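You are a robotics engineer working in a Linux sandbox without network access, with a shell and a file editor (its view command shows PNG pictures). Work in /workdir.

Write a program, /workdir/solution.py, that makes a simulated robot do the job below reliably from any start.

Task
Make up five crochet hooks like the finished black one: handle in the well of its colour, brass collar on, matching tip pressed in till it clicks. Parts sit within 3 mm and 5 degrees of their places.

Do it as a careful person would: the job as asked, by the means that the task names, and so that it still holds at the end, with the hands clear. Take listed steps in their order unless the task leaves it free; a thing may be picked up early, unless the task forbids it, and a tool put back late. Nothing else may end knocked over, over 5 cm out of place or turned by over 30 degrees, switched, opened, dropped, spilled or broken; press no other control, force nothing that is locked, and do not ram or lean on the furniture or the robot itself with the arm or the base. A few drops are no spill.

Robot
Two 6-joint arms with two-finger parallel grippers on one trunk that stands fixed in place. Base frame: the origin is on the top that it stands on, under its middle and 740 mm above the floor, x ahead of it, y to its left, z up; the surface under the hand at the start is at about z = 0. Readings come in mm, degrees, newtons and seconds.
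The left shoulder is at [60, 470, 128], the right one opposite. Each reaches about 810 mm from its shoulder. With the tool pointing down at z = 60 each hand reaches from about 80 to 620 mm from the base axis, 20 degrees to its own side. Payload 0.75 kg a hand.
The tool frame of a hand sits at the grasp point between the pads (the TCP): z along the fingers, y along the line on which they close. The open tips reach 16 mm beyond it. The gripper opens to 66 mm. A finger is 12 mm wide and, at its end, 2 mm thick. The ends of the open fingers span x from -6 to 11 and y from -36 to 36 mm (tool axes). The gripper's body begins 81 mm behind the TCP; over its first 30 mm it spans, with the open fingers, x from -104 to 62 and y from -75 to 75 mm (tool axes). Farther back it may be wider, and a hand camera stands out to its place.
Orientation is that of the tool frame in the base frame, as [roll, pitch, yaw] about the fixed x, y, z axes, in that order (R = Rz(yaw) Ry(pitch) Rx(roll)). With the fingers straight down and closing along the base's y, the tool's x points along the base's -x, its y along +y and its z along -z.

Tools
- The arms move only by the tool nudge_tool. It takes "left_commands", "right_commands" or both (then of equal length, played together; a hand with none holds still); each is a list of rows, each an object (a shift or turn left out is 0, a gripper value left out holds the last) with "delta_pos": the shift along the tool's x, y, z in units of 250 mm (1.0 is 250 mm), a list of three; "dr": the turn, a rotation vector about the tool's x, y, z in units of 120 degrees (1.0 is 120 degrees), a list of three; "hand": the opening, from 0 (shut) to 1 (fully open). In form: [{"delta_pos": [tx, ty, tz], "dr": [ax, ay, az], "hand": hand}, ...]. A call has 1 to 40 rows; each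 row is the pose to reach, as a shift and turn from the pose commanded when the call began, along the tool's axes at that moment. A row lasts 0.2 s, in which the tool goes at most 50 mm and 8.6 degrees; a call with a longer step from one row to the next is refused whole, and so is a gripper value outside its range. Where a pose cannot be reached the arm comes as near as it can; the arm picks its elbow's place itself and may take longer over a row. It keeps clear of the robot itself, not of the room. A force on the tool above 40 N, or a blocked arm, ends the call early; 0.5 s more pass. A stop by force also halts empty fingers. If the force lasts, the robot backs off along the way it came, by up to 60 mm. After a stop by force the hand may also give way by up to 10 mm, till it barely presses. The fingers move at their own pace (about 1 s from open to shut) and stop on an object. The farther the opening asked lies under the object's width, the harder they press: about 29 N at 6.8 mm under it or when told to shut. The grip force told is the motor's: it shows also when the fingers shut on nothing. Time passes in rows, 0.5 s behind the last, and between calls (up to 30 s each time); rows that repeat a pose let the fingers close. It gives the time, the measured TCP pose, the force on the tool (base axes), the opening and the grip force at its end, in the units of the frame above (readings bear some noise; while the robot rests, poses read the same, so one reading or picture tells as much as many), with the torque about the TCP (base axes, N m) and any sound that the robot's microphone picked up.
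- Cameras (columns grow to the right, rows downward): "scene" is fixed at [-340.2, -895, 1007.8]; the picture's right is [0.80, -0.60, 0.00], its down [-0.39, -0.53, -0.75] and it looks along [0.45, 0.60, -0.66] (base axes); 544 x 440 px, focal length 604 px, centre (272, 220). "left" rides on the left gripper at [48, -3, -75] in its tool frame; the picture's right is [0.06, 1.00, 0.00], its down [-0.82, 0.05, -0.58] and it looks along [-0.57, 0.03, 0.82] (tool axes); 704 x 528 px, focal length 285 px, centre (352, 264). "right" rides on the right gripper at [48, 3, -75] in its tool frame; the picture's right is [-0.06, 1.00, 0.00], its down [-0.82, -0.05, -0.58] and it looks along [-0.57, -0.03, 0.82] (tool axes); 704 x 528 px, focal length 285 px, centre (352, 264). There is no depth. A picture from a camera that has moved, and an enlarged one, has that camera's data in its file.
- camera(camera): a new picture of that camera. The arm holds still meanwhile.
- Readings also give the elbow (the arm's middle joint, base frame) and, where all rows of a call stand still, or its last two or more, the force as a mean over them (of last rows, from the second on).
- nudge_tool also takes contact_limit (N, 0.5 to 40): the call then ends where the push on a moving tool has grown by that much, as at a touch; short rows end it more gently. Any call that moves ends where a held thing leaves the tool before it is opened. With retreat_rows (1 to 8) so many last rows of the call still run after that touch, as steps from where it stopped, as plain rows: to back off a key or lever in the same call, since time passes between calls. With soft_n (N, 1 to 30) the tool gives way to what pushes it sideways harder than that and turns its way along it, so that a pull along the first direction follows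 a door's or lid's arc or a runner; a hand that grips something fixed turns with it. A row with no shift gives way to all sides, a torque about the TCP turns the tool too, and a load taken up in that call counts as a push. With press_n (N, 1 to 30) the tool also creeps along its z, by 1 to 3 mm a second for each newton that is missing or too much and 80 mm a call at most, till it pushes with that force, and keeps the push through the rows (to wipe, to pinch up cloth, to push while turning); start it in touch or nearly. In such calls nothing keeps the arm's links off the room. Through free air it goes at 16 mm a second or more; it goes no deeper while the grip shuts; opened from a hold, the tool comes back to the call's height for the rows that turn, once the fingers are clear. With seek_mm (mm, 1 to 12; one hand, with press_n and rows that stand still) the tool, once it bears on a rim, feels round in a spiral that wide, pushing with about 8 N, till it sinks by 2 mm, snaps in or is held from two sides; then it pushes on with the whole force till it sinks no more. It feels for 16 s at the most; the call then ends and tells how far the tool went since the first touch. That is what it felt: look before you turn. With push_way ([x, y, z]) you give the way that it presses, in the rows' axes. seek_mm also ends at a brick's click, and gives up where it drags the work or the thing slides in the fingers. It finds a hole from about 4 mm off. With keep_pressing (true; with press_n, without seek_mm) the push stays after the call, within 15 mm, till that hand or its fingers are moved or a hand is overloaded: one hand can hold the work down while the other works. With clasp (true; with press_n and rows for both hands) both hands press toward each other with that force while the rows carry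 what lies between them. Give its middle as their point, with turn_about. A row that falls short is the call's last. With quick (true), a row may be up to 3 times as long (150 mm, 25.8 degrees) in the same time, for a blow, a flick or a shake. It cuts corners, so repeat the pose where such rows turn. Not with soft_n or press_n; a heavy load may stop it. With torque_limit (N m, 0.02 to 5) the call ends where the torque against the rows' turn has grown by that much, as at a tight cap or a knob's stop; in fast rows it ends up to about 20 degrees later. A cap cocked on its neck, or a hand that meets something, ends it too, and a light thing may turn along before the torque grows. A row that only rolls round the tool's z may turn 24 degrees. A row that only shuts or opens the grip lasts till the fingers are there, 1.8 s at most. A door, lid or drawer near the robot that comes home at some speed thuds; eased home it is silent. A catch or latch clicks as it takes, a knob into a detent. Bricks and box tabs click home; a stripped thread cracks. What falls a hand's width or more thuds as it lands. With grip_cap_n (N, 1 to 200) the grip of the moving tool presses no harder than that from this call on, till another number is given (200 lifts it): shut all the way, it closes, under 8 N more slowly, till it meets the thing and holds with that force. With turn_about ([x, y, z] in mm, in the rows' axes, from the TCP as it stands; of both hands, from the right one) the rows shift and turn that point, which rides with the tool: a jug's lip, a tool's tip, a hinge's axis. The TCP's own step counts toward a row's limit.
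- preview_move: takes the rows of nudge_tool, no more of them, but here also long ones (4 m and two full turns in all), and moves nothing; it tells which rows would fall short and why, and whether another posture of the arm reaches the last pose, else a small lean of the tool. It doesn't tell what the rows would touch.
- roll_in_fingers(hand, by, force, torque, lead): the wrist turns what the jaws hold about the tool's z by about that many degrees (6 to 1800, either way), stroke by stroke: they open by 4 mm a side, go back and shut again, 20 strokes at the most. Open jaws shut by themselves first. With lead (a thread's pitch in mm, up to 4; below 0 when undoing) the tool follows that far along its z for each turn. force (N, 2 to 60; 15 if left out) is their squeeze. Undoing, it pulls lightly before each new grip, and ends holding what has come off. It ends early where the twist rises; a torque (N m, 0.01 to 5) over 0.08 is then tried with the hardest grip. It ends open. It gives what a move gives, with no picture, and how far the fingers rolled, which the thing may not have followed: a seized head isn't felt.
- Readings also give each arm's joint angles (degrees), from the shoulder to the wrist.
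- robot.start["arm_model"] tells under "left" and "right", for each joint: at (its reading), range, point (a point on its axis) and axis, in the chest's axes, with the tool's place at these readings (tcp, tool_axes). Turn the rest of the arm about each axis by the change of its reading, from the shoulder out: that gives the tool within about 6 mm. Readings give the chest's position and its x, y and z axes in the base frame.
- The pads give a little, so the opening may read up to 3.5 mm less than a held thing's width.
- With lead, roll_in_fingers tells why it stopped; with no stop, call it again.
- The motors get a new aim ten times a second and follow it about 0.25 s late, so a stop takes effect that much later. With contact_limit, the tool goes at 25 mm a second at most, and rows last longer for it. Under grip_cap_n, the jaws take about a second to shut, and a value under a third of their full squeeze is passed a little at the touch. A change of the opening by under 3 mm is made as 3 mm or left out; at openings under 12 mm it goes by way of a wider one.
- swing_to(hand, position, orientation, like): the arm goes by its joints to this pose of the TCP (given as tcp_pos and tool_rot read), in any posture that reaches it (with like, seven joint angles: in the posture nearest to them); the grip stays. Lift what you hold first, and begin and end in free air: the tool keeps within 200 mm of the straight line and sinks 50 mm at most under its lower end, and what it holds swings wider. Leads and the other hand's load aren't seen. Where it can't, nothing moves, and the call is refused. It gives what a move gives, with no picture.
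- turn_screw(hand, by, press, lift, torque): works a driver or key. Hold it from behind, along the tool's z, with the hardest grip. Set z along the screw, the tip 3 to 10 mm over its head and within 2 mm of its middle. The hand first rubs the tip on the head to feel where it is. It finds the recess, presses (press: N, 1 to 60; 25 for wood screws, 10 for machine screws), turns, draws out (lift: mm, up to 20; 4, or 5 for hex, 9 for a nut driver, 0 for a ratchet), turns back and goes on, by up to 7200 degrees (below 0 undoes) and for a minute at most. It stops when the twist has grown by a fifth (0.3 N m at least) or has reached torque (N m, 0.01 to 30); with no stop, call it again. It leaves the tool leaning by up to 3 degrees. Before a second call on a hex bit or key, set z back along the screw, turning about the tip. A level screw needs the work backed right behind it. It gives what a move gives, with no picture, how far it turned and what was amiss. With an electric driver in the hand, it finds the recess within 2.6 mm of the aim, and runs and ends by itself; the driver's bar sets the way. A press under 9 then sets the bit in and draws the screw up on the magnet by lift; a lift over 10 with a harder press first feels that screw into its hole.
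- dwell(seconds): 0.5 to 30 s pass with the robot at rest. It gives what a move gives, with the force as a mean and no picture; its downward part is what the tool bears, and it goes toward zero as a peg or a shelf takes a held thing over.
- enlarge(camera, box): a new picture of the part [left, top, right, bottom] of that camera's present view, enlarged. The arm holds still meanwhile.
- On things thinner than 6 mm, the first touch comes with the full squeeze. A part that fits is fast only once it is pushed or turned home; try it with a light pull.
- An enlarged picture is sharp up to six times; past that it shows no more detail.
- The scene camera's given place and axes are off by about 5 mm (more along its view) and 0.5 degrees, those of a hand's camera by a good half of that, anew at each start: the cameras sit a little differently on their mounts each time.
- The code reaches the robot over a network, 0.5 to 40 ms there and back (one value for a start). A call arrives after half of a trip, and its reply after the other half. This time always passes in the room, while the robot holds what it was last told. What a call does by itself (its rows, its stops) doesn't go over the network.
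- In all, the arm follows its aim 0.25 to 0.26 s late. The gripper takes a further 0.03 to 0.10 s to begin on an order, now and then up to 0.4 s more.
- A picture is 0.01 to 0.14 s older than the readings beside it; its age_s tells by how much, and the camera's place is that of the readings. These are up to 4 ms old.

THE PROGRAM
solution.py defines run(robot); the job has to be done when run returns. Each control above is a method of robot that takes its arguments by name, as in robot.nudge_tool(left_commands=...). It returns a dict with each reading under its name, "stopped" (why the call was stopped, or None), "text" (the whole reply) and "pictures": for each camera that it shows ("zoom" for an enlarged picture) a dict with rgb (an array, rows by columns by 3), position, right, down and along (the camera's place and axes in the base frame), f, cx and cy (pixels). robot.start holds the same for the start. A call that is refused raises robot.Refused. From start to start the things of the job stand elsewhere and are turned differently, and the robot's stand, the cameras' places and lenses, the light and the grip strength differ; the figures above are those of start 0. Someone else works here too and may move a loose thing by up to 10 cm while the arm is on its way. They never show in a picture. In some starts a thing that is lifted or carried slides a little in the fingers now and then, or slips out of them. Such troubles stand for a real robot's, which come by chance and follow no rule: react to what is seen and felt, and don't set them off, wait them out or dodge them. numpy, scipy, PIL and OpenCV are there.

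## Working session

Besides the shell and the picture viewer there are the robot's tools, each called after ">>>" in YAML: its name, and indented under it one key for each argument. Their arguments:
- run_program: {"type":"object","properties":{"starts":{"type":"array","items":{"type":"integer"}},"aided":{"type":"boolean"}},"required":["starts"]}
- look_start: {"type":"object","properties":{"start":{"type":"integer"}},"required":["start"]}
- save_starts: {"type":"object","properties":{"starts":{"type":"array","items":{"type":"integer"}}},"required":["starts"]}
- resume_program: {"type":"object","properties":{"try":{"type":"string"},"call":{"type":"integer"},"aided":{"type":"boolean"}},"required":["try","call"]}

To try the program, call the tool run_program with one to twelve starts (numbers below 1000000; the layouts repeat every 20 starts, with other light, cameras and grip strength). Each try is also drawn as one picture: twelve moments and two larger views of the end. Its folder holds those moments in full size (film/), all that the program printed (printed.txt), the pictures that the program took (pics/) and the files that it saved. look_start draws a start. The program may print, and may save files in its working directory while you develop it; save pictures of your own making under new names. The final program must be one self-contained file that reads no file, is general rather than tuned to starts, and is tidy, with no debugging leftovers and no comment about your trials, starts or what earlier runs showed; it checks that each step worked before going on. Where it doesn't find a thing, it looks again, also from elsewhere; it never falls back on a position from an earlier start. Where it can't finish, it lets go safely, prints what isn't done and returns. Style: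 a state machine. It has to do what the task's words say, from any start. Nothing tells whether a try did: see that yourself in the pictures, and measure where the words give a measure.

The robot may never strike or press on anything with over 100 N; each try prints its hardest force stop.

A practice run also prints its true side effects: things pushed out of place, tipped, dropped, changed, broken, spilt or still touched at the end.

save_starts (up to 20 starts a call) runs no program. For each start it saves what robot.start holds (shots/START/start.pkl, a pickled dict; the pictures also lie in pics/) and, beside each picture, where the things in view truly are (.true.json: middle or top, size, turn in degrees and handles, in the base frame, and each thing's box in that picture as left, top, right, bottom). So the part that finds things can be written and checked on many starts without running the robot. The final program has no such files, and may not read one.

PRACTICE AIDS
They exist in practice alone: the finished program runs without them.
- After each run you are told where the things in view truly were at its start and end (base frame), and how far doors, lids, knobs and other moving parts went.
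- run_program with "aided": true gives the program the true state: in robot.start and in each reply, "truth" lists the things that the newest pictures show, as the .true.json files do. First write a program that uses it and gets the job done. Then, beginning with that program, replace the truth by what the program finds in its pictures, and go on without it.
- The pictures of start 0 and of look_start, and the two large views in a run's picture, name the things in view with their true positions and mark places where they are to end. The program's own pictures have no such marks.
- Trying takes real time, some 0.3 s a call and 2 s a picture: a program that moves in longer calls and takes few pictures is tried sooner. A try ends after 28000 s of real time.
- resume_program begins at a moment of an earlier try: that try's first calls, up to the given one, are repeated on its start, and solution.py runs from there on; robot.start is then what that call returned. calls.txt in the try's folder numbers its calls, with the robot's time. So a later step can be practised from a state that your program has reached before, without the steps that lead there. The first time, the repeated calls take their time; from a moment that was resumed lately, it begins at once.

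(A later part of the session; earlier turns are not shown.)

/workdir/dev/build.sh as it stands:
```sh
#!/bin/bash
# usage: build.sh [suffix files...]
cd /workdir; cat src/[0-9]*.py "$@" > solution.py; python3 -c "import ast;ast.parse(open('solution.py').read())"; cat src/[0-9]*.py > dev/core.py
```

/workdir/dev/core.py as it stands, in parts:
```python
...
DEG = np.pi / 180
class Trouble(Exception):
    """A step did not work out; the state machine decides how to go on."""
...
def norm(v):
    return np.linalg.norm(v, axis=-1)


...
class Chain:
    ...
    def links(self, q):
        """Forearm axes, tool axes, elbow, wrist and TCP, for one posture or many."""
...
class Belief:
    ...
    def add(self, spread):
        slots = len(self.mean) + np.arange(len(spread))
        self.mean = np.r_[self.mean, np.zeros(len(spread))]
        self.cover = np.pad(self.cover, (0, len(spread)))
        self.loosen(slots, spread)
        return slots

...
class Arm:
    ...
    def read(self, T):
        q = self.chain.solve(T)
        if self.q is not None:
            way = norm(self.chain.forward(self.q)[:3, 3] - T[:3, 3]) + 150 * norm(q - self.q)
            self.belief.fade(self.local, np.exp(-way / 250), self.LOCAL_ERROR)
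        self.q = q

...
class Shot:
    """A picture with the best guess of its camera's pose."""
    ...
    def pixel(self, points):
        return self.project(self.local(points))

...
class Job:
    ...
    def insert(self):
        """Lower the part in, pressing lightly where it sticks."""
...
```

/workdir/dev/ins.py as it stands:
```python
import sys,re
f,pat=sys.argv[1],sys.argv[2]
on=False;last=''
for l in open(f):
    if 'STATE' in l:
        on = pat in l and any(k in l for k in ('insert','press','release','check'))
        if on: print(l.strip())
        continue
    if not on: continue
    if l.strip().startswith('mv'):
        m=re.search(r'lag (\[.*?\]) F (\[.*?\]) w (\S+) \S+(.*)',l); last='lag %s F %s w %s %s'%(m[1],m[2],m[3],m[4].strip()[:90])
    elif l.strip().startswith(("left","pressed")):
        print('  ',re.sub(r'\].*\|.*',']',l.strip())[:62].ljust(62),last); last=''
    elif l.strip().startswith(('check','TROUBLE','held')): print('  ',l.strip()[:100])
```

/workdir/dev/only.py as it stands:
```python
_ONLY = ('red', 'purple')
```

>>> run_program:
  starts: [4,5,6,7]
  aided: true

```text
start 4: the program crashed; ended at 2 s after 2 calls; force stops 0; side effects: none; picture: runs/019_start4/film.png
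truly, at the start (base frame, mm): hook stand middle [287.0, -200.0, 20.0], turned -10.0 degrees; hook handle middle [367.0, 151.0, 57.0], turned -108.0 degrees; brass collar middle [271.0, -365.0, 25.0], turned -95.0 degrees; hook handle middle [291.0, 208.0, 57.0], turned -108.0 degrees; brass collar middle [266.0, -413.0, 25.0], turned -95.0 degrees; hook handle middle [253.0, 94.0, 57.0], turned -108.0 degrees; brass collar middle [262.0, -460.0, 25.0], turned -95.0 degrees; brass collar middle [257.0, -508.0, 25.0], turned -95.0 degrees; hook handle middle [272.0, 151.0, 57.0], turned -108.0 degrees; brass collar middle [253.0, -556.0, 25.0], turned -95.0 degrees; hook tip middle [326.0, -467.0, 46.0], turned -95.0 degrees; hook tip middle [378.0, -507.0, 46.0], turned -95.0 degrees; hook tip middle [320.0, -536.0, 46.0], turned -95.0 degrees; hook tip middle [333.0, -397.0, 46.0], turned -95.0 degrees; hook tip middle [384.0, -437.0, 46.0], turned -95.0 degrees; hook tip board middle [316.0, -466.0, 10.0], turned -95.0 degrees
truly, at the end (base frame, mm): hook stand middle [287.0, -200.0, 20.0], turned -10.0 degrees; hook handle middle [367.0, 151.0, 57.0], turned -108.0 degrees; brass collar middle [271.0, -365.0, 25.0], turned -95.0 degrees; hook handle middle [291.0, 208.0, 57.0], turned -108.0 degrees; brass collar middle [266.0, -413.0, 25.0], turned -95.0 degrees; hook handle middle [253.0, 94.0, 57.0], turned -108.0 degrees; brass collar middle [262.0, -460.0, 25.0], turned -95.0 degrees; brass collar middle [257.0, -508.0, 25.0], turned -95.0 degrees; hook handle middle [272.0, 151.0, 57.0], turned -108.0 degrees; brass collar middle [253.0, -556.0, 25.0], turned -95.0 degrees; hook tip middle [326.0, -467.0, 46.0], turned -95.0 degrees; hook tip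 middle [378.0, -507.0, 46.0], turned -95.0 degrees; hook tip middle [320.0, -536.0, 46.0], turned -95.0 degrees; hook tip middle [333.0, -397.0, 46.0], turned -95.0 degrees; hook tip middle [384.0, -437.0, 46.0], turned -95.0 degrees; hook tip board middle [316.0, -466.0, 10.0], turned -95.0 degrees
Traceback (most recent call last):
  File "solution.py", line 1478, in run
    try: _run(robot)
         ~~~~^^^^^^^
  File "solution.py", line 1476, in _run
    job.run()
    ~~~~~~~^^
  File "solution.py", line 1070, in run
    state = state()
  File "solution.py", line 1093, in survey
    self.make_room(arm)
    ~~~~~~~~~~~~~~^^^^^
  File "solution.py", line 1303, in make_room
    self.park(self.world.arms[arm is self.world.left])
    ~~~~~~~~~^^^^^^^^^^^^^^^^^^^^^^^^^^^^^^^^^^^^^^^^^
  File "solution.py", line 1300, in park
    self.world.travel(arm, pose(pointing(0), home))
    ~~~~~~~~~~~~~~~~~^^^^^^^^^^^^^^^^^^^^^^^^^^^^^^
  File "solution.py", line 979, in travel
    chain, start, goal = arm.chain, arm.q, arm.chain.within_stops(arm.posture(T))
                                           ^^^^^^^^^^^^^^^^^^^^^^
AttributeError: 'Chain' object has no attribute 'within_stops'

start 5: the program crashed; ended at 2 s after 2 calls; force stops 0; side effects: none; picture: runs/019_start5/film.png
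truly, at the start (base frame, mm): hook stand middle [321.0, -259.0, 20.0], turned 151.0 degrees; hook handle middle [376.0, 102.0, 57.0], turned -110.0 degrees; brass collar middle [268.0, -423.0, 25.0], turned -100.0 degrees; hook handle middle [302.0, 161.0, 57.0], turned -110.0 degrees; brass collar middle [260.0, -470.0, 25.0], turned -100.0 degrees; hook handle middle [261.0, 48.0, 57.0], turned -110.0 degrees; brass collar middle [252.0, -517.0, 25.0], turned -100.0 degrees; hook handle middle [356.0, 45.0, 57.0], turned -110.0 degrees; brass collar middle [244.0, -565.0, 25.0], turned -100.0 degrees; hook handle middle [281.0, 104.0, 57.0], turned -110.0 degrees; brass collar middle [236.0, -612.0, 25.0], turned -100.0 degrees; hook tip middle [316.0, -528.0, 46.0], turned -100.0 degrees; hook tip middle [364.0, -572.0, 46.0], turned -100.0 degrees; hook tip middle [304.0, -597.0, 46.0], turned -100.0 degrees; hook tip middle [328.0, -459.0, 46.0], turned -100.0 degrees; hook tip middle [376.0, -503.0, 46.0], turned -100.0 degrees
truly, at the end (base frame, mm): hook stand middle [321.0, -259.0, 20.0], turned 151.0 degrees; hook handle middle [376.0, 102.0, 57.0], turned -110.0 degrees; brass collar middle [268.0, -423.0, 25.0], turned -100.0 degrees; hook handle middle [302.0, 161.0, 57.0], turned -110.0 degrees; brass collar middle [260.0, -470.0, 25.0], turned -100.0 degrees; hook handle middle [261.0, 48.0, 57.0], turned -110.0 degrees; brass collar middle [252.0, -517.0, 25.0], turned -100.0 degrees; hook handle middle [356.0, 45.0, 57.0], turned -110.0 degrees; brass collar middle [244.0, -565.0, 25.0], turned -100.0 degrees; hook handle middle [281.0, 104.0, 57.0], turned -110.0 degrees; brass collar middle [236.0, -612.0, 25.0], turned -100.0 degrees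; hook tip middle [316.0, -528.0, 46.0], turned -100.0 degrees; hook tip middle [364.0, -572.0, 46.0], turned -100.0 degrees; hook tip middle [304.0, -597.0, 46.0], turned -100.0 degrees; hook tip middle [328.0, -459.0, 46.0], turned -100.0 degrees; hook tip middle [376.0, -503.0, 46.0], turned -100.0 degrees
Traceback (most recent call last):
  File "solution.py", line 1478, in run
    try: _run(robot)
         ~~~~^^^^^^^
  File "solution.py", line 1476, in _run
    job.run()
    ~~~~~~~^^
  File "solution.py", line 1070, in run
    state = state()
  File "solution.py", line 1093, in survey
    self.make_room(arm)
    ~~~~~~~~~~~~~~^^^^^
  File "solution.py", line 1303, in make_room
    self.park(self.world.arms[arm is self.world.left])
    ~~~~~~~~~^^^^^^^^^^^^^^^^^^^^^^^^^^^^^^^^^^^^^^^^^
  File "solution.py", line 1300, in park
    self.world.travel(arm, pose(pointing(0), home))
    ~~~~~~~~~~~~~~~~~^^^^^^^^^^^^^^^^^^^^^^^^^^^^^^
  File "solution.py", line 979, in travel
    chain, start, goal = arm.chain, arm.q, arm.chain.within_stops(arm.posture(T))
                                           ^^^^^^^^^^^^^^^^^^^^^^
AttributeError: 'Chain' object has no attribute 'within_stops'

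start 6: the program crashed; ended at 2 s after 2 calls; force stops 0; side effects: none; picture: runs/019_start6/film.png
truly, at the start (base frame, mm): hook stand middle [261.0, -242.0, 20.0], turned -167.0 degrees; hook handle middle [373.0, 103.0, 57.0], turned -78.0 degrees; brass collar middle [285.0, -427.0, 25.0], turned -102.0 degrees; hook handle middle [279.0, 114.0, 57.0], turned -78.0 degrees; brass collar middle [275.0, -474.0, 25.0], turned -102.0 degrees; hook handle middle [303.0, -3.0, 57.0], turned -78.0 degrees; brass collar middle [264.0, -521.0, 25.0], turned -102.0 degrees; hook handle middle [385.0, 45.0, 57.0], turned -78.0 degrees; brass collar middle [254.0, -567.0, 25.0], turned -102.0 degrees; hook handle middle [291.0, 55.0, 57.0], turned -78.0 degrees; brass collar middle [244.0, -614.0, 25.0], turned -102.0 degrees; hook tip middle [328.0, -534.0, 46.0], turned -102.0 degrees; hook tip middle [374.0, -580.0, 46.0], turned -102.0 degrees; hook tip middle [313.0, -603.0, 46.0], turned -102.0 degrees; hook tip middle [343.0, -466.0, 46.0], turned -102.0 degrees; hook tip middle [389.0, -511.0, 46.0], turned -102.0 degrees
truly, at the end (base frame, mm): hook stand middle [261.0, -242.0, 20.0], turned -167.0 degrees; hook handle middle [373.0, 103.0, 57.0], turned -78.0 degrees; brass collar middle [285.0, -427.0, 25.0], turned -102.0 degrees; hook handle middle [279.0, 114.0, 57.0], turned -78.0 degrees; brass collar middle [275.0, -474.0, 25.0], turned -102.0 degrees; hook handle middle [303.0, -3.0, 57.0], turned -78.0 degrees; brass collar middle [264.0, -521.0, 25.0], turned -102.0 degrees; hook handle middle [385.0, 45.0, 57.0], turned -78.0 degrees; brass collar middle [254.0, -567.0, 25.0], turned -102.0 degrees; hook handle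 middle [291.0, 55.0, 57.0], turned -78.0 degrees; brass collar middle [244.0, -614.0, 25.0], turned -102.0 degrees; hook tip middle [328.0, -534.0, 46.0], turned -102.0 degrees; hook tip middle [374.0, -580.0, 46.0], turned -102.0 degrees; hook tip middle [313.0, -603.0, 46.0], turned -102.0 degrees; hook tip middle [343.0, -466.0, 46.0], turned -102.0 degrees; hook tip middle [389.0, -511.0, 46.0], turned -102.0 degrees
Traceback (most recent call last):
  File "solution.py", line 1478, in run
    try: _run(robot)
         ~~~~^^^^^^^
  File "solution.py", line 1476, in _run
    job.run()
    ~~~~~~~^^
  File "solution.py", line 1070, in run
    state = state()
  File "solution.py", line 1093, in survey
    self.make_room(arm)
    ~~~~~~~~~~~~~~^^^^^
  File "solution.py", line 1303, in make_room
    self.park(self.world.arms[arm is self.world.left])
    ~~~~~~~~~^^^^^^^^^^^^^^^^^^^^^^^^^^^^^^^^^^^^^^^^^
  File "solution.py", line 1300, in park
    self.world.travel(arm, pose(pointing(0), home))
    ~~~~~~~~~~~~~~~~~^^^^^^^^^^^^^^^^^^^^^^^^^^^^^^
  File "solution.py", line 979, in travel
    chain, start, goal = arm.chain, arm.q, arm.chain.within_stops(arm.posture(T))
                                           ^^^^^^^^^^^^^^^^^^^^^^
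AttributeError: 'Chain' object has no attribute 'within_stops'

start 7: the program crashed; ended at 2 s after 2 calls; force stops 0; side effects: none; picture: runs/019_start7/film.png
truly, at the start (base frame, mm): hook stand middle [309.0, -94.0, 20.0], turned 163.0 degrees; hook handle middle [358.0, 180.0, 57.0], turned -79.0 degrees; brass collar middle [264.0, -322.0, 25.0], turned -84.0 degrees; hook handle middle [264.0, 193.0, 57.0], turned -79.0 degrees; brass collar middle [269.0, -369.0, 25.0], turned -84.0 degrees; hook handle middle [287.0, 75.0, 57.0], turned -79.0 degrees; brass collar middle [274.0, -417.0, 25.0], turned -84.0 degrees; hook handle middle [369.0, 121.0, 57.0], turned -79.0 degrees; brass collar middle [279.0, -465.0, 25.0], turned -84.0 degrees; hook handle middle [275.0, 134.0, 57.0], turned -79.0 degrees; brass collar middle [285.0, -512.0, 25.0], turned -84.0 degrees; hook tip middle [339.0, -410.0, 46.0], turned -84.0 degrees; hook tip middle [397.0, -439.0, 46.0], turned -84.0 degrees; hook tip middle [346.0, -480.0, 46.0], turned -84.0 degrees; hook tip middle [331.0, -340.0, 46.0], turned -84.0 degrees; hook tip middle [390.0, -369.0, 46.0], turned -84.0 degrees
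truly, at the end (base frame, mm): hook stand middle [309.0, -94.0, 20.0], turned 163.0 degrees; hook handle middle [358.0, 180.0, 57.0], turned -79.0 degrees; brass collar middle [264.0, -322.0, 25.0], turned -84.0 degrees; hook handle middle [264.0, 193.0, 57.0], turned -79.0 degrees; brass collar middle [269.0, -369.0, 25.0], turned -84.0 degrees; hook handle middle [287.0, 75.0, 57.0], turned -79.0 degrees; brass collar middle [274.0, -417.0, 25.0], turned -84.0 degrees; hook handle middle [369.0, 121.0, 57.0], turned -79.0 degrees; brass collar middle [279.0, -465.0, 25.0], turned -84.0 degrees; hook handle middle [275.0, 134.0, 57.0], turned -79.0 degrees; brass collar middle [285.0, -512.0, 25.0], turned -84.0 degrees; hook tip middle [339.0, -410.0, 46.0], turned -84.0 degrees; hook tip middle [397.0, -439.0, 46.0], turned -84.0 degrees; hook tip middle [346.0, -480.0, 46.0], turned -84.0 degrees; hook tip middle [331.0, -340.0, 46.0], turned -84.0 degrees; hook tip middle [390.0, -369.0, 46.0], turned -84.0 degrees
Traceback (most recent call last):
  File "solution.py", line 1478, in run
    try: _run(robot)
         ~~~~^^^^^^^
  File "solution.py", line 1476, in _run
    job.run()
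    ~~~~~~~^^
  File "solution.py", line 1070, in run
    state = state()
  File "solution.py", line 1093, in survey
    self.make_room(arm)
    ~~~~~~~~~~~~~~^^^^^
  File "solution.py", line 1303, in make_room
    self.park(self.world.arms[arm is self.world.left])
    ~~~~~~~~~^^^^^^^^^^^^^^^^^^^^^^^^^^^^^^^^^^^^^^^^^
  File "solution.py", line 1300, in park
    self.world.travel(arm, pose(pointing(0), home))
    ~~~~~~~~~~~~~~~~~^^^^^^^^^^^^^^^^^^^^^^^^^^^^^^
  File "solution.py", line 979, in travel
    chain, start, goal = arm.chain, arm.q, arm.chain.within_stops(arm.posture(T))
                                           ^^^^^^^^^^^^^^^^^^^^^^
AttributeError: 'Chain' object has no attribute 'within_stops'
```

```bash
cd /workdir; cat > dev/ed.py <<'EOF'
"""Checked edits: from ed import *; with F('60') as f: f.r(old, new); f.between(start, end, new)"""
import glob
class F:
    def __init__(self, key): self.p = key if '/' in key else glob.glob('/workdir/src/%s*' % key)[0]
    def __enter__(self): self.s = open(self.p).read(); return self
    def __exit__(self, t, *a):
        if t is None: open(self.p, 'w').write(self.s)
    def r(self, old, new, n=1):
        assert self.s.count(old) == n, (self.s.count(old), old); self.s = self.s.replace(old, new)
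    def between(self, a, b, new):
        i = self.s.index(a); j = self.s.index(b, i + 1) if b else len(self.s); self.s = self.s[:i] + new + self.s[j:]
EOF
cat > dev/lint.py <<'EOF'
import ast, sys, builtins, numpy as np, cv2, itertools
src = open(sys.argv[1]).read(); tree = ast.parse(src)
known = set()
for o in (np, np.ndarray, np.linalg, cv2, itertools, list, dict, str, set, float): known |= set(dir(o))
known |= set('start Refused nudge_tool camera enlarge swing_to dwell preview_move equations __name__'.split())
names = set(dir(builtins)); defs = set(); used = set()
for n in ast.walk(tree):
    if isinstance(n, (ast.FunctionDef, ast.ClassDef)): known.add(n.name); names.add(n.name); defs.add(n.name)
    if isinstance(n, ast.Attribute) and isinstance(n.ctx, ast.Store): known.add(n.attr); defs.add(n.attr)
    if isinstance(n, ast.Name) and isinstance(n.ctx, ast.Store): known.add(n.id); names.add(n.id)
    if isinstance(n, ast.arg): names.add(n.arg)
    if isinstance(n, ast.alias): names.add(n.asname or n.name)
    if isinstance(n, ast.ExceptHandler) and n.name: names.add(n.name)
for n in ast.walk(tree):
    if isinstance(n, ast.Attribute) and isinstance(n.ctx, ast.Load):
        used.add(n.attr)
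        if n.attr not in known: print('ATTR', n.lineno, n.attr)
    if isinstance(n, ast.Name) and isinstance(n.ctx, ast.Load):
        used.add(n.id)
        if n.id not in names: print('NAME', n.lineno, n.id)
un = sorted(d for d in defs - used if not d.startswith('__'))
if un: print('unused:', *un)
import symtable
top = symtable.symtable(src, 'x', 'exec'); glob = {s.get_name() for s in top.get_symbols() if s.is_assigned() or s.is_imported() or s.is_namespace()} | set(dir(builtins))
def walk(t):
    for s in t.get_symbols():
        if s.is_global() and s.is_referenced() and s.get_name() not in glob: print('GLOBAL', t.get_name(), s.get_name())
    for c in t.get_children(): walk(c)
walk(top)
EOF
echo 'python3 dev/lint.py dev/core.py' >> dev/build.sh
cd dev; python3 - <<'EOF'
from ed import *
with F('20') as f:
    f.r('''    HIGH = np.array([165, 76, 155, 150, 120, 168]) * DEG
''','''    HIGH = np.array([165, 76, 155, 150, 120, 168]) * DEG
    STOPS = np.array([[-173, -88, 9, -170, 4, -173], [173, 80, 164, 170, 125, 173]]) * DEG
''')
    f.r('''    def jacobian(self, q):''','''    def within_stops(self, q):
        """The nearest posture that the joints allow; it must be near enough to do instead."""
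        allowed = np.clip(q, *self.STOPS)
        if norm(self.links(allowed)[4] - self.links(q)[4]) > 15:
            raise Trouble("out of reach")
        return allowed

    def jacobian(self, q):''')
EOF
cd ..; dev/build.sh dev/dbg.py dev/only.py; grep -c "joints=\|self.heard\|within_stops" src/20_arm.py; for s in $(ls shots | sort -n); do echo -n "$s: "; cat shots/$s/pics/*.true.json | python3 -c "
import sys,re; print(sorted(set(re.findall(r'\"name\": \"([^\"]*board[^\"]*)',sys.stdin.read()))), end='  ')"; done
```

```text
unused: force
5
0: []  1: []  2: []  3: []  4: ['hook tip board']  5: []  6: []  7: []  8: []  9: []  10: []  11: []  12: []  13: []  14: []  15: []  16: []  17: []  18: []  19: []  
```

>>> run_program:
  starts: [4,5,6,7]
  aided: true

```text
start 4: the program crashed; ended at 9 s after 5 calls; force stops 0; side effects: none; picture: runs/020_start4/film.png
truly, at the start (base frame, mm): hook stand middle [287.0, -200.0, 20.0], turned -10.0 degrees; hook handle middle [367.0, 151.0, 57.0], turned -108.0 degrees; brass collar middle [271.0, -365.0, 25.0], turned -95.0 degrees; hook handle middle [291.0, 208.0, 57.0], turned -108.0 degrees; brass collar middle [266.0, -413.0, 25.0], turned -95.0 degrees; hook handle middle [253.0, 94.0, 57.0], turned -108.0 degrees; brass collar middle [262.0, -460.0, 25.0], turned -95.0 degrees; brass collar middle [257.0, -508.0, 25.0], turned -95.0 degrees; hook handle middle [272.0, 151.0, 57.0], turned -108.0 degrees; brass collar middle [253.0, -556.0, 25.0], turned -95.0 degrees; hook tip middle [326.0, -467.0, 46.0], turned -95.0 degrees; hook tip middle [378.0, -507.0, 46.0], turned -95.0 degrees; hook tip middle [320.0, -536.0, 46.0], turned -95.0 degrees; hook tip middle [333.0, -397.0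, 46.0], turned -95.0 degrees; hook tip middle [384.0, -437.0, 46.0], turned -95.0 degrees; hook tip board middle [316.0, -466.0, 10.0], turned -95.0 degrees
truly, at the end (base frame, mm): hook stand middle [287.0, -200.0, 20.0], turned -10.0 degrees; hook handle middle [367.0, 151.0, 57.0], turned -108.0 degrees; brass collar middle [271.0, -365.0, 25.0], turned -95.0 degrees; hook handle middle [291.0, 208.0, 57.0], turned -108.0 degrees; brass collar middle [266.0, -413.0, 25.0], turned -95.0 degrees; hook handle middle [253.0, 94.0, 57.0], turned -108.0 degrees; brass collar middle [262.0, -460.0, 25.0], turned -95.0 degrees; hook handle middle [348.0, 94.0, 57.0], turned -108.0 degrees; brass collar middle [257.0, -508.0, 25.0], turned -95.0 degrees; hook handle middle [272.0, 151.0, 57.0], turned -108.0 degrees; brass collar middle [253.0, -556.0, 25.0], turned -95.0 degrees; hook tip middle [326.0, -467.0, 46.0], turned -95.0 degrees; hook tip middle [378.0, -507.0, 46.0], turned -95.0 degrees; hook tip middle [320.0, -536.0, 46.0], turned -95.0 degrees; hook tip middle [333.0, -397.0, 46.0], turned -95.0 degrees; hook tip middle [384.0, -437.0, 46.0], turned -95.0 degrees
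Traceback (most recent call last):
  File "solution.py", line 1486, in run
    try: _run(robot)
         ~~~~^^^^^^^
  File "solution.py", line 1484, in _run
    job.run()
    ~~~~~~~^^
  File "solution.py", line 1078, in run
    state = state()
  File "solution.py", line 1110, in survey
    world.hunt(shot, part, spot, 170)
    ~~~~~~~~~~^^^^^^^^^^^^^^^^^^^^^^^
  File "solution.py", line 945, in hunt
    T, share, count = self.fit(shot, part, T, T, [3, 3, 0.3, 0.01, 0.01, 0.001], (4, 3, 2, 2))
                      ~~~~~~~~^^^^^^^^^^^^^^^^^^^^^^^^^^^^^^^^^^^^^^^^^^^^^^^^^^^^^^^^^^^^^^^^
  File "solution.py", line 1471, in _dfit
    _dump('s%04d.pkl' % shot.call, dict(T=shot.T, focal=shot.focal, centre=shot.centre, fingers=shot.fingers, png=cv2.imencode('.png', shot.rgb.astype('uint8'))[1], part=part, state=_LAST.get('state')))
    ~~~~~^^^^^^^^^^^^^^^^^^^^^^^^^^^^^^^^^^^^^^^^^^^^^^^^^^^^^^^^^^^^^^^^^^^^^^^^^^^^^^^^^^^^^^^^^^^^^^^^^^^^^^^^^^^^^^^^^^^^^^^^^^^^^^^^^^^^^^^^^^^^^^^^^^^^^^^^^^^^^^^^^^^^^^^^^^^^^^^^^^^^^^^^^^^^^^^^^
  File "solution.py", line 1448, in _dump
    with open(name, 'wb') as f: _P(f).dump((job, extra))
                                ~~~~~~~~~~^^^^^^^^^^^^^^
_pickle.PicklingError: Can't pickle <class '<run_path>.Job'>: import of module '<run_path>' failed

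start 5: the program crashed; ended at 8 s after 5 calls; force stops 0; side effects: none; picture: runs/020_start5/film.png
truly, at the start (base frame, mm): hook stand middle [321.0, -259.0, 20.0], turned 151.0 degrees; hook handle middle [376.0, 102.0, 57.0], turned -110.0 degrees; brass collar middle [268.0, -423.0, 25.0], turned -100.0 degrees; hook handle middle [302.0, 161.0, 57.0], turned -110.0 degrees; brass collar middle [260.0, -470.0, 25.0], turned -100.0 degrees; hook handle middle [261.0, 48.0, 57.0], turned -110.0 degrees; brass collar middle [252.0, -517.0, 25.0], turned -100.0 degrees; hook handle middle [356.0, 45.0, 57.0], turned -110.0 degrees; brass collar middle [244.0, -565.0, 25.0], turned -100.0 degrees; hook handle middle [281.0, 104.0, 57.0], turned -110.0 degrees; brass collar middle [236.0, -612.0, 25.0], turned -100.0 degrees; hook tip middle [316.0, -528.0, 46.0], turned -100.0 degrees; hook tip middle [364.0, -572.0, 46.0], turned -100.0 degrees; hook tip middle [304.0, -597.0, 46.0], turned -100.0 degrees; hook tip middle [328.0, -459.0, 46.0], turned -100.0 degrees; hook tip middle [376.0, -503.0, 46.0], turned -100.0 degrees
truly, at the end (base frame, mm): hook stand middle [321.0, -259.0, 20.0], turned 151.0 degrees; hook handle middle [376.0, 102.0, 57.0], turned -110.0 degrees; brass collar middle [268.0, -423.0, 25.0], turned -100.0 degrees; hook handle middle [302.0, 161.0, 57.0], turned -110.0 degrees; brass collar middle [260.0, -470.0, 25.0], turned -100.0 degrees; hook handle middle [261.0, 48.0, 57.0], turned -110.0 degrees; brass collar middle [252.0, -517.0, 25.0], turned -100.0 degrees; hook handle middle [356.0, 45.0, 57.0], turned -110.0 degrees; brass collar middle [244.0, -565.0, 25.0], turned -100.0 degrees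; hook handle middle [281.0, 104.0, 57.0], turned -110.0 degrees; brass collar middle [236.0, -612.0, 25.0], turned -100.0 degrees; hook tip middle [316.0, -528.0, 46.0], turned -100.0 degrees; hook tip middle [364.0, -572.0, 46.0], turned -100.0 degrees; hook tip middle [304.0, -597.0, 46.0], turned -100.0 degrees; hook tip middle [328.0, -459.0, 46.0], turned -100.0 degrees; hook tip middle [376.0, -503.0, 46.0], turned -100.0 degrees
Traceback (most recent call last):
  File "solution.py", line 1486, in run
    try: _run(robot)
         ~~~~^^^^^^^
  File "solution.py", line 1484, in _run
    job.run()
    ~~~~~~~^^
  File "solution.py", line 1078, in run
    state = state()
  File "solution.py", line 1110, in survey
    world.hunt(shot, part, spot, 170)
    ~~~~~~~~~~^^^^^^^^^^^^^^^^^^^^^^^
  File "solution.py", line 945, in hunt
    T, share, count = self.fit(shot, part, T, T, [3, 3, 0.3, 0.01, 0.01, 0.001], (4, 3, 2, 2))
                      ~~~~~~~~^^^^^^^^^^^^^^^^^^^^^^^^^^^^^^^^^^^^^^^^^^^^^^^^^^^^^^^^^^^^^^^^
  File "solution.py", line 1471, in _dfit
    _dump('s%04d.pkl' % shot.call, dict(T=shot.T, focal=shot.focal, centre=shot.centre, fingers=shot.fingers, png=cv2.imencode('.png', shot.rgb.astype('uint8'))[1], part=part, state=_LAST.get('state')))
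    ~~~~~^^^^^^^^^^^^^^^^^^^^^^^^^^^^^^^^^^^^^^^^^^^^^^^^^^^^^^^^^^^^^^^^^^^^^^^^^^^^^^^^^^^^^^^^^^^^^^^^^^^^^^^^^^^^^^^^^^^^^^^^^^^^^^^^^^^^^^^^^^^^^^^^^^^^^^^^^^^^^^^^^^^^^^^^^^^^^^^^^^^^^^^^^^^^^^^^^
  File "solution.py", line 1448, in _dump
    with open(name, 'wb') as f: _P(f).dump((job, extra))
                                ~~~~~~~~~~^^^^^^^^^^^^^^
_pickle.PicklingError: Can't pickle <class '<run_path>.Job'>: import of module '<run_path>' failed

start 6: the program crashed; ended at 9 s after 5 calls; force stops 0; side effects: none; picture: runs/020_start6/film.png
truly, at the start (base frame, mm): hook stand middle [261.0, -242.0, 20.0], turned -167.0 degrees; hook handle middle [373.0, 103.0, 57.0], turned -78.0 degrees; brass collar middle [285.0, -427.0, 25.0], turned -102.0 degrees; hook handle middle [279.0, 114.0, 57.0], turned -78.0 degrees; brass collar middle [275.0, -474.0, 25.0], turned -102.0 degrees; hook handle middle [303.0, -3.0, 57.0], turned -78.0 degrees; brass collar middle [264.0, -521.0, 25.0], turned -102.0 degrees; hook handle middle [385.0, 45.0, 57.0], turned -78.0 degrees; brass collar middle [254.0, -567.0, 25.0], turned -102.0 degrees; hook handle middle [291.0, 55.0, 57.0], turned -78.0 degrees; brass collar middle [244.0, -614.0, 25.0], turned -102.0 degrees; hook tip middle [328.0, -534.0, 46.0], turned -102.0 degrees; hook tip middle [374.0, -580.0, 46.0], turned -102.0 degrees; hook tip middle [313.0, -603.0, 46.0], turned -102.0 degrees; hook tip middle [343.0, -466.0, 46.0], turned -102.0 degrees; hook tip middle [389.0, -511.0, 46.0], turned -102.0 degrees
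truly, at the end (base frame, mm): hook stand middle [261.0, -242.0, 20.0], turned -167.0 degrees; hook handle middle [373.0, 103.0, 57.0], turned -78.0 degrees; brass collar middle [285.0, -427.0, 25.0], turned -102.0 degrees; hook handle middle [279.0, 114.0, 57.0], turned -78.0 degrees; brass collar middle [275.0, -474.0, 25.0], turned -102.0 degrees; hook handle middle [303.0, -3.0, 57.0], turned -78.0 degrees; brass collar middle [264.0, -521.0, 25.0], turned -102.0 degrees; hook handle middle [385.0, 45.0, 57.0], turned -78.0 degrees; brass collar middle [254.0, -567.0, 25.0], turned -102.0 degrees; hook handle middle [291.0, 55.0, 57.0], turned -78.0 degrees; brass collar middle [244.0, -614.0, 25.0], turned -102.0 degrees; hook tip middle [328.0, -534.0, 46.0], turned -102.0 degrees; hook tip middle [374.0, -580.0, 46.0], turned -102.0 degrees; hook tip middle [313.0, -603.0, 46.0], turned -102.0 degrees; hook tip middle [343.0, -466.0, 46.0], turned -102.0 degrees; hook tip middle [389.0, -511.0, 46.0], turned -102.0 degrees
Traceback (most recent call last):
  File "solution.py", line 1486, in run
    try: _run(robot)
         ~~~~^^^^^^^
  File "solution.py", line 1484, in _run
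    job.run()
    ~~~~~~~^^
  File "solution.py", line 1078, in run
    state = state()
  File "solution.py", line 1110, in survey
    world.hunt(shot, part, spot, 170)
    ~~~~~~~~~~^^^^^^^^^^^^^^^^^^^^^^^
  File "solution.py", line 945, in hunt
    T, share, count = self.fit(shot, part, T, T, [3, 3, 0.3, 0.01, 0.01, 0.001], (4, 3, 2, 2))
                      ~~~~~~~~^^^^^^^^^^^^^^^^^^^^^^^^^^^^^^^^^^^^^^^^^^^^^^^^^^^^^^^^^^^^^^^^
  File "solution.py", line 1471, in _dfit
    _dump('s%04d.pkl' % shot.call, dict(T=shot.T, focal=shot.focal, centre=shot.centre, fingers=shot.fingers, png=cv2.imencode('.png', shot.rgb.astype('uint8'))[1], part=part, state=_LAST.get('state')))
    ~~~~~^^^^^^^^^^^^^^^^^^^^^^^^^^^^^^^^^^^^^^^^^^^^^^^^^^^^^^^^^^^^^^^^^^^^^^^^^^^^^^^^^^^^^^^^^^^^^^^^^^^^^^^^^^^^^^^^^^^^^^^^^^^^^^^^^^^^^^^^^^^^^^^^^^^^^^^^^^^^^^^^^^^^^^^^^^^^^^^^^^^^^^^^^^^^^^^^^
  File "solution.py", line 1448, in _dump
    with open(name, 'wb') as f: _P(f).dump((job, extra))
                                ~~~~~~~~~~^^^^^^^^^^^^^^
_pickle.PicklingError: Can't pickle <class '<run_path>.Job'>: import of module '<run_path>' failed

start 7: the program crashed; ended at 8 s after 5 calls; force stops 0; side effects: none; picture: runs/020_start7/film.png
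truly, at the start (base frame, mm): hook stand middle [309.0, -94.0, 20.0], turned 163.0 degrees; hook handle middle [358.0, 180.0, 57.0], turned -79.0 degrees; brass collar middle [264.0, -322.0, 25.0], turned -84.0 degrees; hook handle middle [264.0, 193.0, 57.0], turned -79.0 degrees; brass collar middle [269.0, -369.0, 25.0], turned -84.0 degrees; hook handle middle [287.0, 75.0, 57.0], turned -79.0 degrees; brass collar middle [274.0, -417.0, 25.0], turned -84.0 degrees; hook handle middle [369.0, 121.0, 57.0], turned -79.0 degrees; brass collar middle [279.0, -465.0, 25.0], turned -84.0 degrees; hook handle middle [275.0, 134.0, 57.0], turned -79.0 degrees; brass collar middle [285.0, -512.0, 25.0], turned -84.0 degrees; hook tip middle [339.0, -410.0, 46.0], turned -84.0 degrees; hook tip middle [397.0, -439.0, 46.0], turned -84.0 degrees; hook tip middle [346.0, -480.0, 46.0], turned -84.0 degrees; hook tip middle [331.0, -340.0, 46.0], turned -84.0 degrees; hook tip middle [390.0, -369.0, 46.0], turned -84.0 degrees
truly, at the end (base frame, mm): hook stand middle [309.0, -94.0, 20.0], turned 163.0 degrees; hook handle middle [358.0, 180.0, 57.0], turned -79.0 degrees; brass collar middle [264.0, -322.0, 25.0], turned -84.0 degrees; hook handle middle [264.0, 193.0, 57.0], turned -79.0 degrees; brass collar middle [269.0, -369.0, 25.0], turned -84.0 degrees; hook handle middle [287.0, 75.0, 57.0], turned -79.0 degrees; brass collar middle [274.0, -417.0, 25.0], turned -84.0 degrees; hook handle middle [369.0, 121.0, 57.0], turned -79.0 degrees; brass collar middle [279.0, -465.0, 25.0], turned -84.0 degrees; hook handle middle [275.0, 134.0, 57.0], turned -79.0 degrees; brass collar middle [285.0, -512.0, 25.0], turned -84.0 degrees; hook tip middle [339.0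, -410.0, 46.0], turned -84.0 degrees; hook tip middle [397.0, -439.0, 46.0], turned -84.0 degrees; hook tip middle [346.0, -480.0, 46.0], turned -84.0 degrees; hook tip middle [331.0, -340.0, 46.0], turned -84.0 degrees; hook tip middle [390.0, -369.0, 46.0], turned -84.0 degrees
Traceback (most recent call last):
  File "solution.py", line 1486, in run
    try: _run(robot)
         ~~~~^^^^^^^
  File "solution.py", line 1484, in _run
    job.run()
    ~~~~~~~^^
  File "solution.py", line 1078, in run
    state = state()
  File "solution.py", line 1110, in survey
    world.hunt(shot, part, spot, 170)
    ~~~~~~~~~~^^^^^^^^^^^^^^^^^^^^^^^
  File "solution.py", line 945, in hunt
    T, share, count = self.fit(shot, part, T, T, [3, 3, 0.3, 0.01, 0.01, 0.001], (4, 3, 2, 2))
                      ~~~~~~~~^^^^^^^^^^^^^^^^^^^^^^^^^^^^^^^^^^^^^^^^^^^^^^^^^^^^^^^^^^^^^^^^
  File "solution.py", line 1471, in _dfit
    _dump('s%04d.pkl' % shot.call, dict(T=shot.T, focal=shot.focal, centre=shot.centre, fingers=shot.fingers, png=cv2.imencode('.png', shot.rgb.astype('uint8'))[1], part=part, state=_LAST.get('state')))
    ~~~~~^^^^^^^^^^^^^^^^^^^^^^^^^^^^^^^^^^^^^^^^^^^^^^^^^^^^^^^^^^^^^^^^^^^^^^^^^^^^^^^^^^^^^^^^^^^^^^^^^^^^^^^^^^^^^^^^^^^^^^^^^^^^^^^^^^^^^^^^^^^^^^^^^^^^^^^^^^^^^^^^^^^^^^^^^^^^^^^^^^^^^^^^^^^^^^^^^
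  File "solution.py", line 1448, in _dump
    with open(name, 'wb') as f: _P(f).dump((job, extra))
                                ~~~~~~~~~~^^^^^^^^^^^^^^
_pickle.PicklingError: Can't pickle <class '<run_path>.Job'>: import of module '<run_path>' failed
```

```bash
cd /workdir/dev; python3 - <<'EOF'
from ed import *
with F('/workdir/dev/dbg.py') as f:
    f.r('''class _P(pickle.Pickler):''','''import sys, types
_core = sys.modules['core'] = types.ModuleType('core')
for _k, _c in list(globals().items()):
    if isinstance(_c, type) and _c.__module__ == __name__: _c.__module__ = 'core'; setattr(_core, _k, _c)
class _P(pickle.Pickler):''')
EOF
cat > load.py <<'EOF'
import sys, pickle; sys.path.insert(0, '/workdir/dev')
from core import *
np.set_printoptions(suppress=True, precision=2, linewidth=200)
class U(pickle.Unpickler):
    def persistent_load(self, p): return None
def load(path):
    job, x = U(open(path, 'rb')).load()
    if not isinstance(x, dict): return job, x
    shot = Shot(dict(rgb=cv2.imdecode(x['png'], 1), f=x['focal'], cx=x['centre'][0] + .5, cy=x['centre'][1] + .5), x['T']); shot.fingers = x['fingers']
    return job, shot, x['part'], x['state']
def draw(shot, sets, name='/tmp/a.png', k=1.5):
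    im = cv2.resize(np.clip(shot.rgb[:, :, ::-1], 0, 255).astype('uint8'), None, fx=k, fy=k, interpolation=cv2.INTER_CUBIC)
    for P, col in sets:
        for p in shot.pixel(P[:, :3]): cv2.circle(im, tuple(np.clip((p + 0.5) * k * 8 - 4, -1e5, 1e5).astype(int).tolist()), 8, col, -1, cv2.LINE_AA, 3)
    if name: cv2.imwrite(name, im)
    return im
EOF
cd ..; dev/build.sh dev/dbg.py dev/only.py; mkdir -p /tmp/w; cd /tmp/w; python3 - <<'EOF'
import runpy, pickle
g=runpy.run_path('/workdir/solution.py'); g=g['run'].__globals__
class R:
    start=pickle.load(open('/workdir/shots/4/start.pkl','rb')); Refused=KeyError
job=g['Job'](g['_Counted'](R())); g['_JOB'].append(job); g['_dump']('x.pkl','a'); print('ok')
EOF
```

```text
unused: force
ok
```

>>> run_program:
  starts: [4]
  aided: true

```text
start 4: the program ran to its end; ended at 351 s after 258 calls; force stops 0; side effects: none; picture: runs/021_start4/film.png
truly, at the start (base frame, mm): hook stand middle [287.0, -200.0, 20.0], turned -10.0 degrees; hook handle middle [367.0, 151.0, 57.0], turned -108.0 degrees; brass collar middle [271.0, -365.0, 25.0], turned -95.0 degrees; hook handle middle [291.0, 208.0, 57.0], turned -108.0 degrees; brass collar middle [266.0, -413.0, 25.0], turned -95.0 degrees; hook handle middle [253.0, 94.0, 57.0], turned -108.0 degrees; brass collar middle [262.0, -460.0, 25.0], turned -95.0 degrees; brass collar middle [257.0, -508.0, 25.0], turned -95.0 degrees; hook handle middle [272.0, 151.0, 57.0], turned -108.0 degrees; brass collar middle [253.0, -556.0, 25.0], turned -95.0 degrees; hook tip middle [326.0, -467.0, 46.0], turned -95.0 degrees; hook tip middle [378.0, -507.0, 46.0], turned -95.0 degrees; hook tip middle [320.0, -536.0, 46.0], turned -95.0 degrees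; hook tip middle [333.0, -397.0, 46.0], turned -95.0 degrees; hook tip middle [384.0, -437.0, 46.0], turned -95.0 degrees; hook tip board middle [316.0, -466.0, 10.0], turned -95.0 degrees
truly, at the end (base frame, mm): hook stand middle [287.0, -200.0, 20.0], turned -10.0 degrees; hook handle middle [172.0, -168.0, 62.0], turned -178.0 degrees; brass collar middle [271.0, -365.0, 25.0], turned -95.0 degrees; hook handle middle [291.0, 208.0, 57.0], turned -108.0 degrees; brass collar middle [266.0, -413.0, 25.0], turned -95.0 degrees; hook handle middle [253.0, 94.0, 57.0], turned -108.0 degrees; brass collar middle [360.0, -199.0, 107.0], turned -79.0 degrees; hook handle middle [348.0, 94.0, 57.0], turned -108.0 degrees; brass collar middle [257.0, -508.0, 25.0], turned -95.0 degrees; hook handle middle [360.0, -200.0, 62.0], turned -134.0 degrees; brass collar middle [171.0, -168.0, 107.0], turned 3.0 degrees; hook tip middle [171.0, -168.0, 140.0], turned -10.0 degrees; hook tip middle [378.0, -507.0, 46.0], turned -95.0 degrees; hook tip middle [320.0, -536.0, 46.0], turned -95.0 degrees; hook tip middle [333.0, -397.0, 46.0], turned -95.0 degrees; hook tip middle [320.0, -106.0, 6.0], turned 36.0 degrees
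```

```bash
cd /workdir; python3 dev/ins.py runs/021_start4/log.txt " tip"; grep "held .* tip\|fit .* tip\|STATE.* tip" runs/021_start4/log.txt | sed -n '/STATE approach/,$p' | cut -c1-125 | head -24
```

```text
STATE insert ('right', 'purple tip') call 188
   left [ 0.14 -0.48 13.22] 0.0 [-0.65 -0.41]                     
   left [ 1.07 -1.51 10.96] 0 [-0.67 -0.04]                       lag [-0.15 -0.47  0.31 -0.17 -0.18  0.01] F [-2.8 -2.4  7. ] w 8.6 
   left [ 0.58 -0.62 10.84] 3 [-0.55 -0.2 ]                       lag [-0.12 -0.68  0.28 -0.21 -0.2   0.09] F [-1.9 -3.   9.7] w 8.6 
   left [ 0.33 -0.17 10.83] 6 [-0.48 -0.28]                       lag [-0.11 -0.27  0.04 -0.09 -0.2   0.08] F [ 2.9  3.1 11.6] w 8.6 
   left [ 0.23 -0.17 10.83] 9 [-0.48 -0.28]                       lag [-0.1  -0.55 -0.17 -0.1  -0.21  0.09] F [ 4.3  2.9 16.3] w 8.6 
   left [ 0.03 -1.17 10.23] 12 [-0.47 -0.14]                      lag [-0.13 -0.83 -0.21 -0.2  -0.24  0.08] F [ 4.9  3.9 17.1] w 8.6 
   left [0.19 0.68 8.31] 9 [-0.44 -0.49]                          lag [-0.12 -0.88 -0.28  0.06 -0.14  0.12] F [-1.7 -1.1 13.4] w 8.6 
   left [-0.06  0.54  7.91] 12 [-0.36 -0.43]                      lag [-0.12 -0.79 -0.03  0.09 -0.12  0.13] F [-4.3 -3.  10.3] w 8.6 
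   left [-0.26  0.64  7.11] 9 [-0.36 -0.43]                       lag [-0.09 -1.04 -0.12  0.08 -0.26  0.15] F [ 2.9  1.6 16.6] w 8.6 
   left [-0.71  0.6   6.51] 6 [-0.12 -0.24]                       lag [-0.06 -0.62 -0.04  0.11 -0.01  0.07] F [-7.4 -6.3  7.3] w 8.6 
   left [-1.11  1.    6.41] 9 [-0.12 -0.24]                       lag [ 0.02 -0.53  0.2   0.12 -0.02  0.15] F [-2.9 -2.9  8.9] w 8.6 
   left [-1.27  0.86  5.93] 12 [-0.16 -0.02]                      lag [ 0.13 -0.71 -0.02  0.19  0.03  0.21] F [-3.7 -1.9 10.4] w 8.6 
   left [-2.02  2.32  3.93] 9 [-0.08  0.04]                       lag [ 0.35 -0.81 -0.18  0.37  0.17  0.32] F [-2.6  1.6 14.4] w 8.6 
   left [-1.57  2.77  3.53] 6 [-0.16 -0.02]                       lag [ 0.36 -0.59  0.04  0.74  0.02  0.23] F [-2.2  3.3 14.3] w 8.6 
STATE press ('right', 'purple tip') call 201
   pressed 5 [-1.77  2.77  3.53] [-0.16 -0.02] []                 lag [ 0.38 -0.36  0.37  0.76 -0.01  0.25] F [-10.2  -4.9   3.6] w 8.6 
   pressed 8 [-1.57  2.87  3.53] [-0.16 -0.02] []                 lag [ 0.37 -0.54  0.1   0.75  0.02  0.25] F [-2.2  3.2 12.5] w 8.6 
   pressed 11 [-1.22  2.72  3.54] [-0.22  0.06] []                lag [ 0.38 -0.8  -0.17  0.63  0.04  0.18] F [-5.2 -0.3 11.4] w 8.6 
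   pressed 14 [-1.92  3.03  2.14] [-0.06  0.19] []                lag [ 0.47 -0.93 -0.34  0.63  0.03  0.07] F [-4.2  1.9 14.6] w 8.6 
   pressed 17 [-2.42  3.24  1.43] [0.08 0.17] []                  lag [ 0.47 -1.26 -0.5   0.73  0.04  0.05] F [-6.8 -0.1 15.2] w 8.6 
   pressed 20 [-3.51  5.14 -0.09] [0.2  0.02] []                  lag [ 0.66 -1.41 -0.62  0.56 -0.2   0.08] F [ 0.9  7.3 19.7] w 8.6 
   pressed 23 [-6.61  6.06 -3.42] [0.94 0.24] []                  lag [ 0.85 -1.48 -0.71  1.23 -0.03 -0.12] F [-4.9  4.5 17.2] w 8.6 
STATE release ('right', 'purple tip') call 208
STATE check ('right', 'purple tip') call 211
   check purple tip None
STATE insert ('right', 'red tip') call 238
   left [ 0.35  0.3  10.85] 0.0 [-0.09 -0.95]                     lag [ 0.09  2.41  0.62 -0.09 -0.1  -0.06] F [ 1.9  1.3 -6.3] w 23.8 
   left [0.03 0.37 7.66] 0 [ 0.07 -0.46]                          lag [-0.1  -0.45  0.07  0.16 -0.02 -0.33] F [-0.8 -2.   6.4] w 4.6 
   left [0.23 0.11 4.96] 0 [ 0.22 -0.07]                          lag [-0.16 -0.46  0.13  0.17 -0.09 -0.39] F [-1.1 -4.3  6.2] w 4.6 
   left [0.33 0.48 4.86] 3 [ 0.21 -0.16]                          lag [-0.17 -0.4   0.14  0.19 -0.2  -0.4 ] F [-0.8 -0.8  9.7] w 4.6 
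   left [0.23 0.21 4.56] 6 [ 0.22 -0.06]                          lag [-0.15 -0.58 -0.05  0.17 -0.12 -0.38] F [ 1.   4.7 13.1] w 4.6 
   left [0.02 0.21 4.16] 9 [ 0.22 -0.06]                          lag [-0.12 -0.73 -0.19  0.17 -0.15 -0.35] F [-0.2  0.9 14.4] w 4.6 
   left [0.32 0.11 3.66] 6 [ 0.22 -0.06]                          lag [-0.18 -0.84 -0.33  0.16 -0.21 -0.41] F [-0.2 -0.4 14.1] w 4.6 
STATE press ('right', 'red tip') call 244
   pressed 5 [ 0.15 -0.15  3.55] [0.33 0.03] []                   lag [-0.22 -0.54 -0.08  0.24 -0.16 -0.46] F [-1.3 -3.2  9.4] w 4.6 
   pressed 8 [ 0.04 -0.42  3.46] [0.35 0.13] []                   lag [-0.2  -0.72 -0.3   0.22 -0.03 -0.44] F [ 1.7  3.9 17.6] w 4.6 
   pressed 11 [ 0.04 -0.52  3.26] [0.35 0.13] []                  lag [-0.21 -0.92 -0.46  0.22 -0.02 -0.44] F [-0.5 -0.2 15.1] w 4.6 
   pressed 14 [-0.37 -0.78 -0.35] [0.36 0.24] ['heard: snap']     lag [-0.14 -0.97 -0.18  0.2  -0.08 -0.38] F [ 0.9  2.  16.9] w 4.6 ['heard: snap']
   pressed 17 [ 0.3   0.89 -0.67] [ 0.21 -0.14] ['heard: snap']   lag [-0.15 -1.38 -0.37  0.18  0.21 -0.4 ] F [-1.1 -2.1 18.1] w 4.6 
   pressed 20 [ 0.21  0.59 -2.46] [0.35 0.15] ['heard: snap']     lag [-0.17 -1.41 -0.55  0.21  0.2  -0.43] F [-0.5  0.2 20.1] w 4.6 
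   pressed 23 [-0.21 -0.7  -7.25] [0.53 0.74] ['heard: snap']     lag [-0.16 -1.36 -0.36  0.18 -0.01 -0.41] F [ 0.3 -2.1 18.1] w 4.6 
STATE release ('right', 'red tip') call 251
STATE check ('right', 'red tip') call 254
   check red tip [ 0.11  0.73 -2.2 ]
   STATE approach ('right', 'purple tip') call 162
   fit v0165.jpg purple tip share 0.93 42 bias -0.09 [ 0.67  0.31 -0.1 ] [ 0.57 -0.5   0.  ]
   fit v0168.jpg purple tip share 0.93 45 bias 0.03 [-0.25 -0.11 -0.01] [ 0.73 -0.68 -0.  ]
   fit v0171.jpg purple tip share 0.96 50 bias 0.16 [-0.09 -0.53  0.34] [ 0.03  0.04 -0.  ]
   STATE take ('right', 'purple tip') call 172
   fit v0176.jpg purple tip share 0.97 30 bias -0.03 [ 0.02 -0.12 -0.58] [-0.33 -0.1  -0.  ]
   held purple tip [ 2.84 -0.13  9.89] [ 0.01  0.   -1.  ]
   STATE carry ('right', 'purple tip') call 176
   STATE line_up ('right', 'purple tip') call 178
   fit v0180.jpg purple tip share 0.82 28 bias 0.05 [-0.22  0.1   0.  ] [-0.23 -0.27 -0.  ]
   held purple tip [ 2.63 -0.03  9.89] [ 0.01 -0.   -1.  ]
   fit v0183.jpg purple tip share 0.79 24 bias -0.03 [-0.29 -0.1   0.3 ] [0.13 0.09 0.  ]
   held purple tip [ 2.33 -0.13 10.19] [ 0.01 -0.   -1.  ]
   STATE insert ('right', 'purple tip') call 188
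   STATE press ('right', 'purple tip') call 201
   STATE release ('right', 'purple tip') call 208
   STATE check ('right', 'purple tip') call 211
   fit v0213.jpg purple tip share 0.14 22 bias -1.01 [-0.53 -0.44 -1.89] [ 0.12 -0.15  0.  ]
   STATE choose ('right', 'purple tip') call 213
   STATE approach ('right', 'red tip') call 213
   fit v0217.jpg red tip share 1.0 42 bias -0.16 [ 0.07 -0.08 -0.16] [ 0.21 -0.44  0.  ]
   fit v0220.jpg red tip share 0.97 37 bias -0.14 [-0.03  0.05 -0.18] [ 0.18 -0.25  0.  ]
   fit v0223.jpg red tip share 0.98 49 bias 0.11 [-0.33  0.04  0.12] [ 0.21 -0.21 -0.  ]
   STATE take ('right', 'red tip') call 224
```

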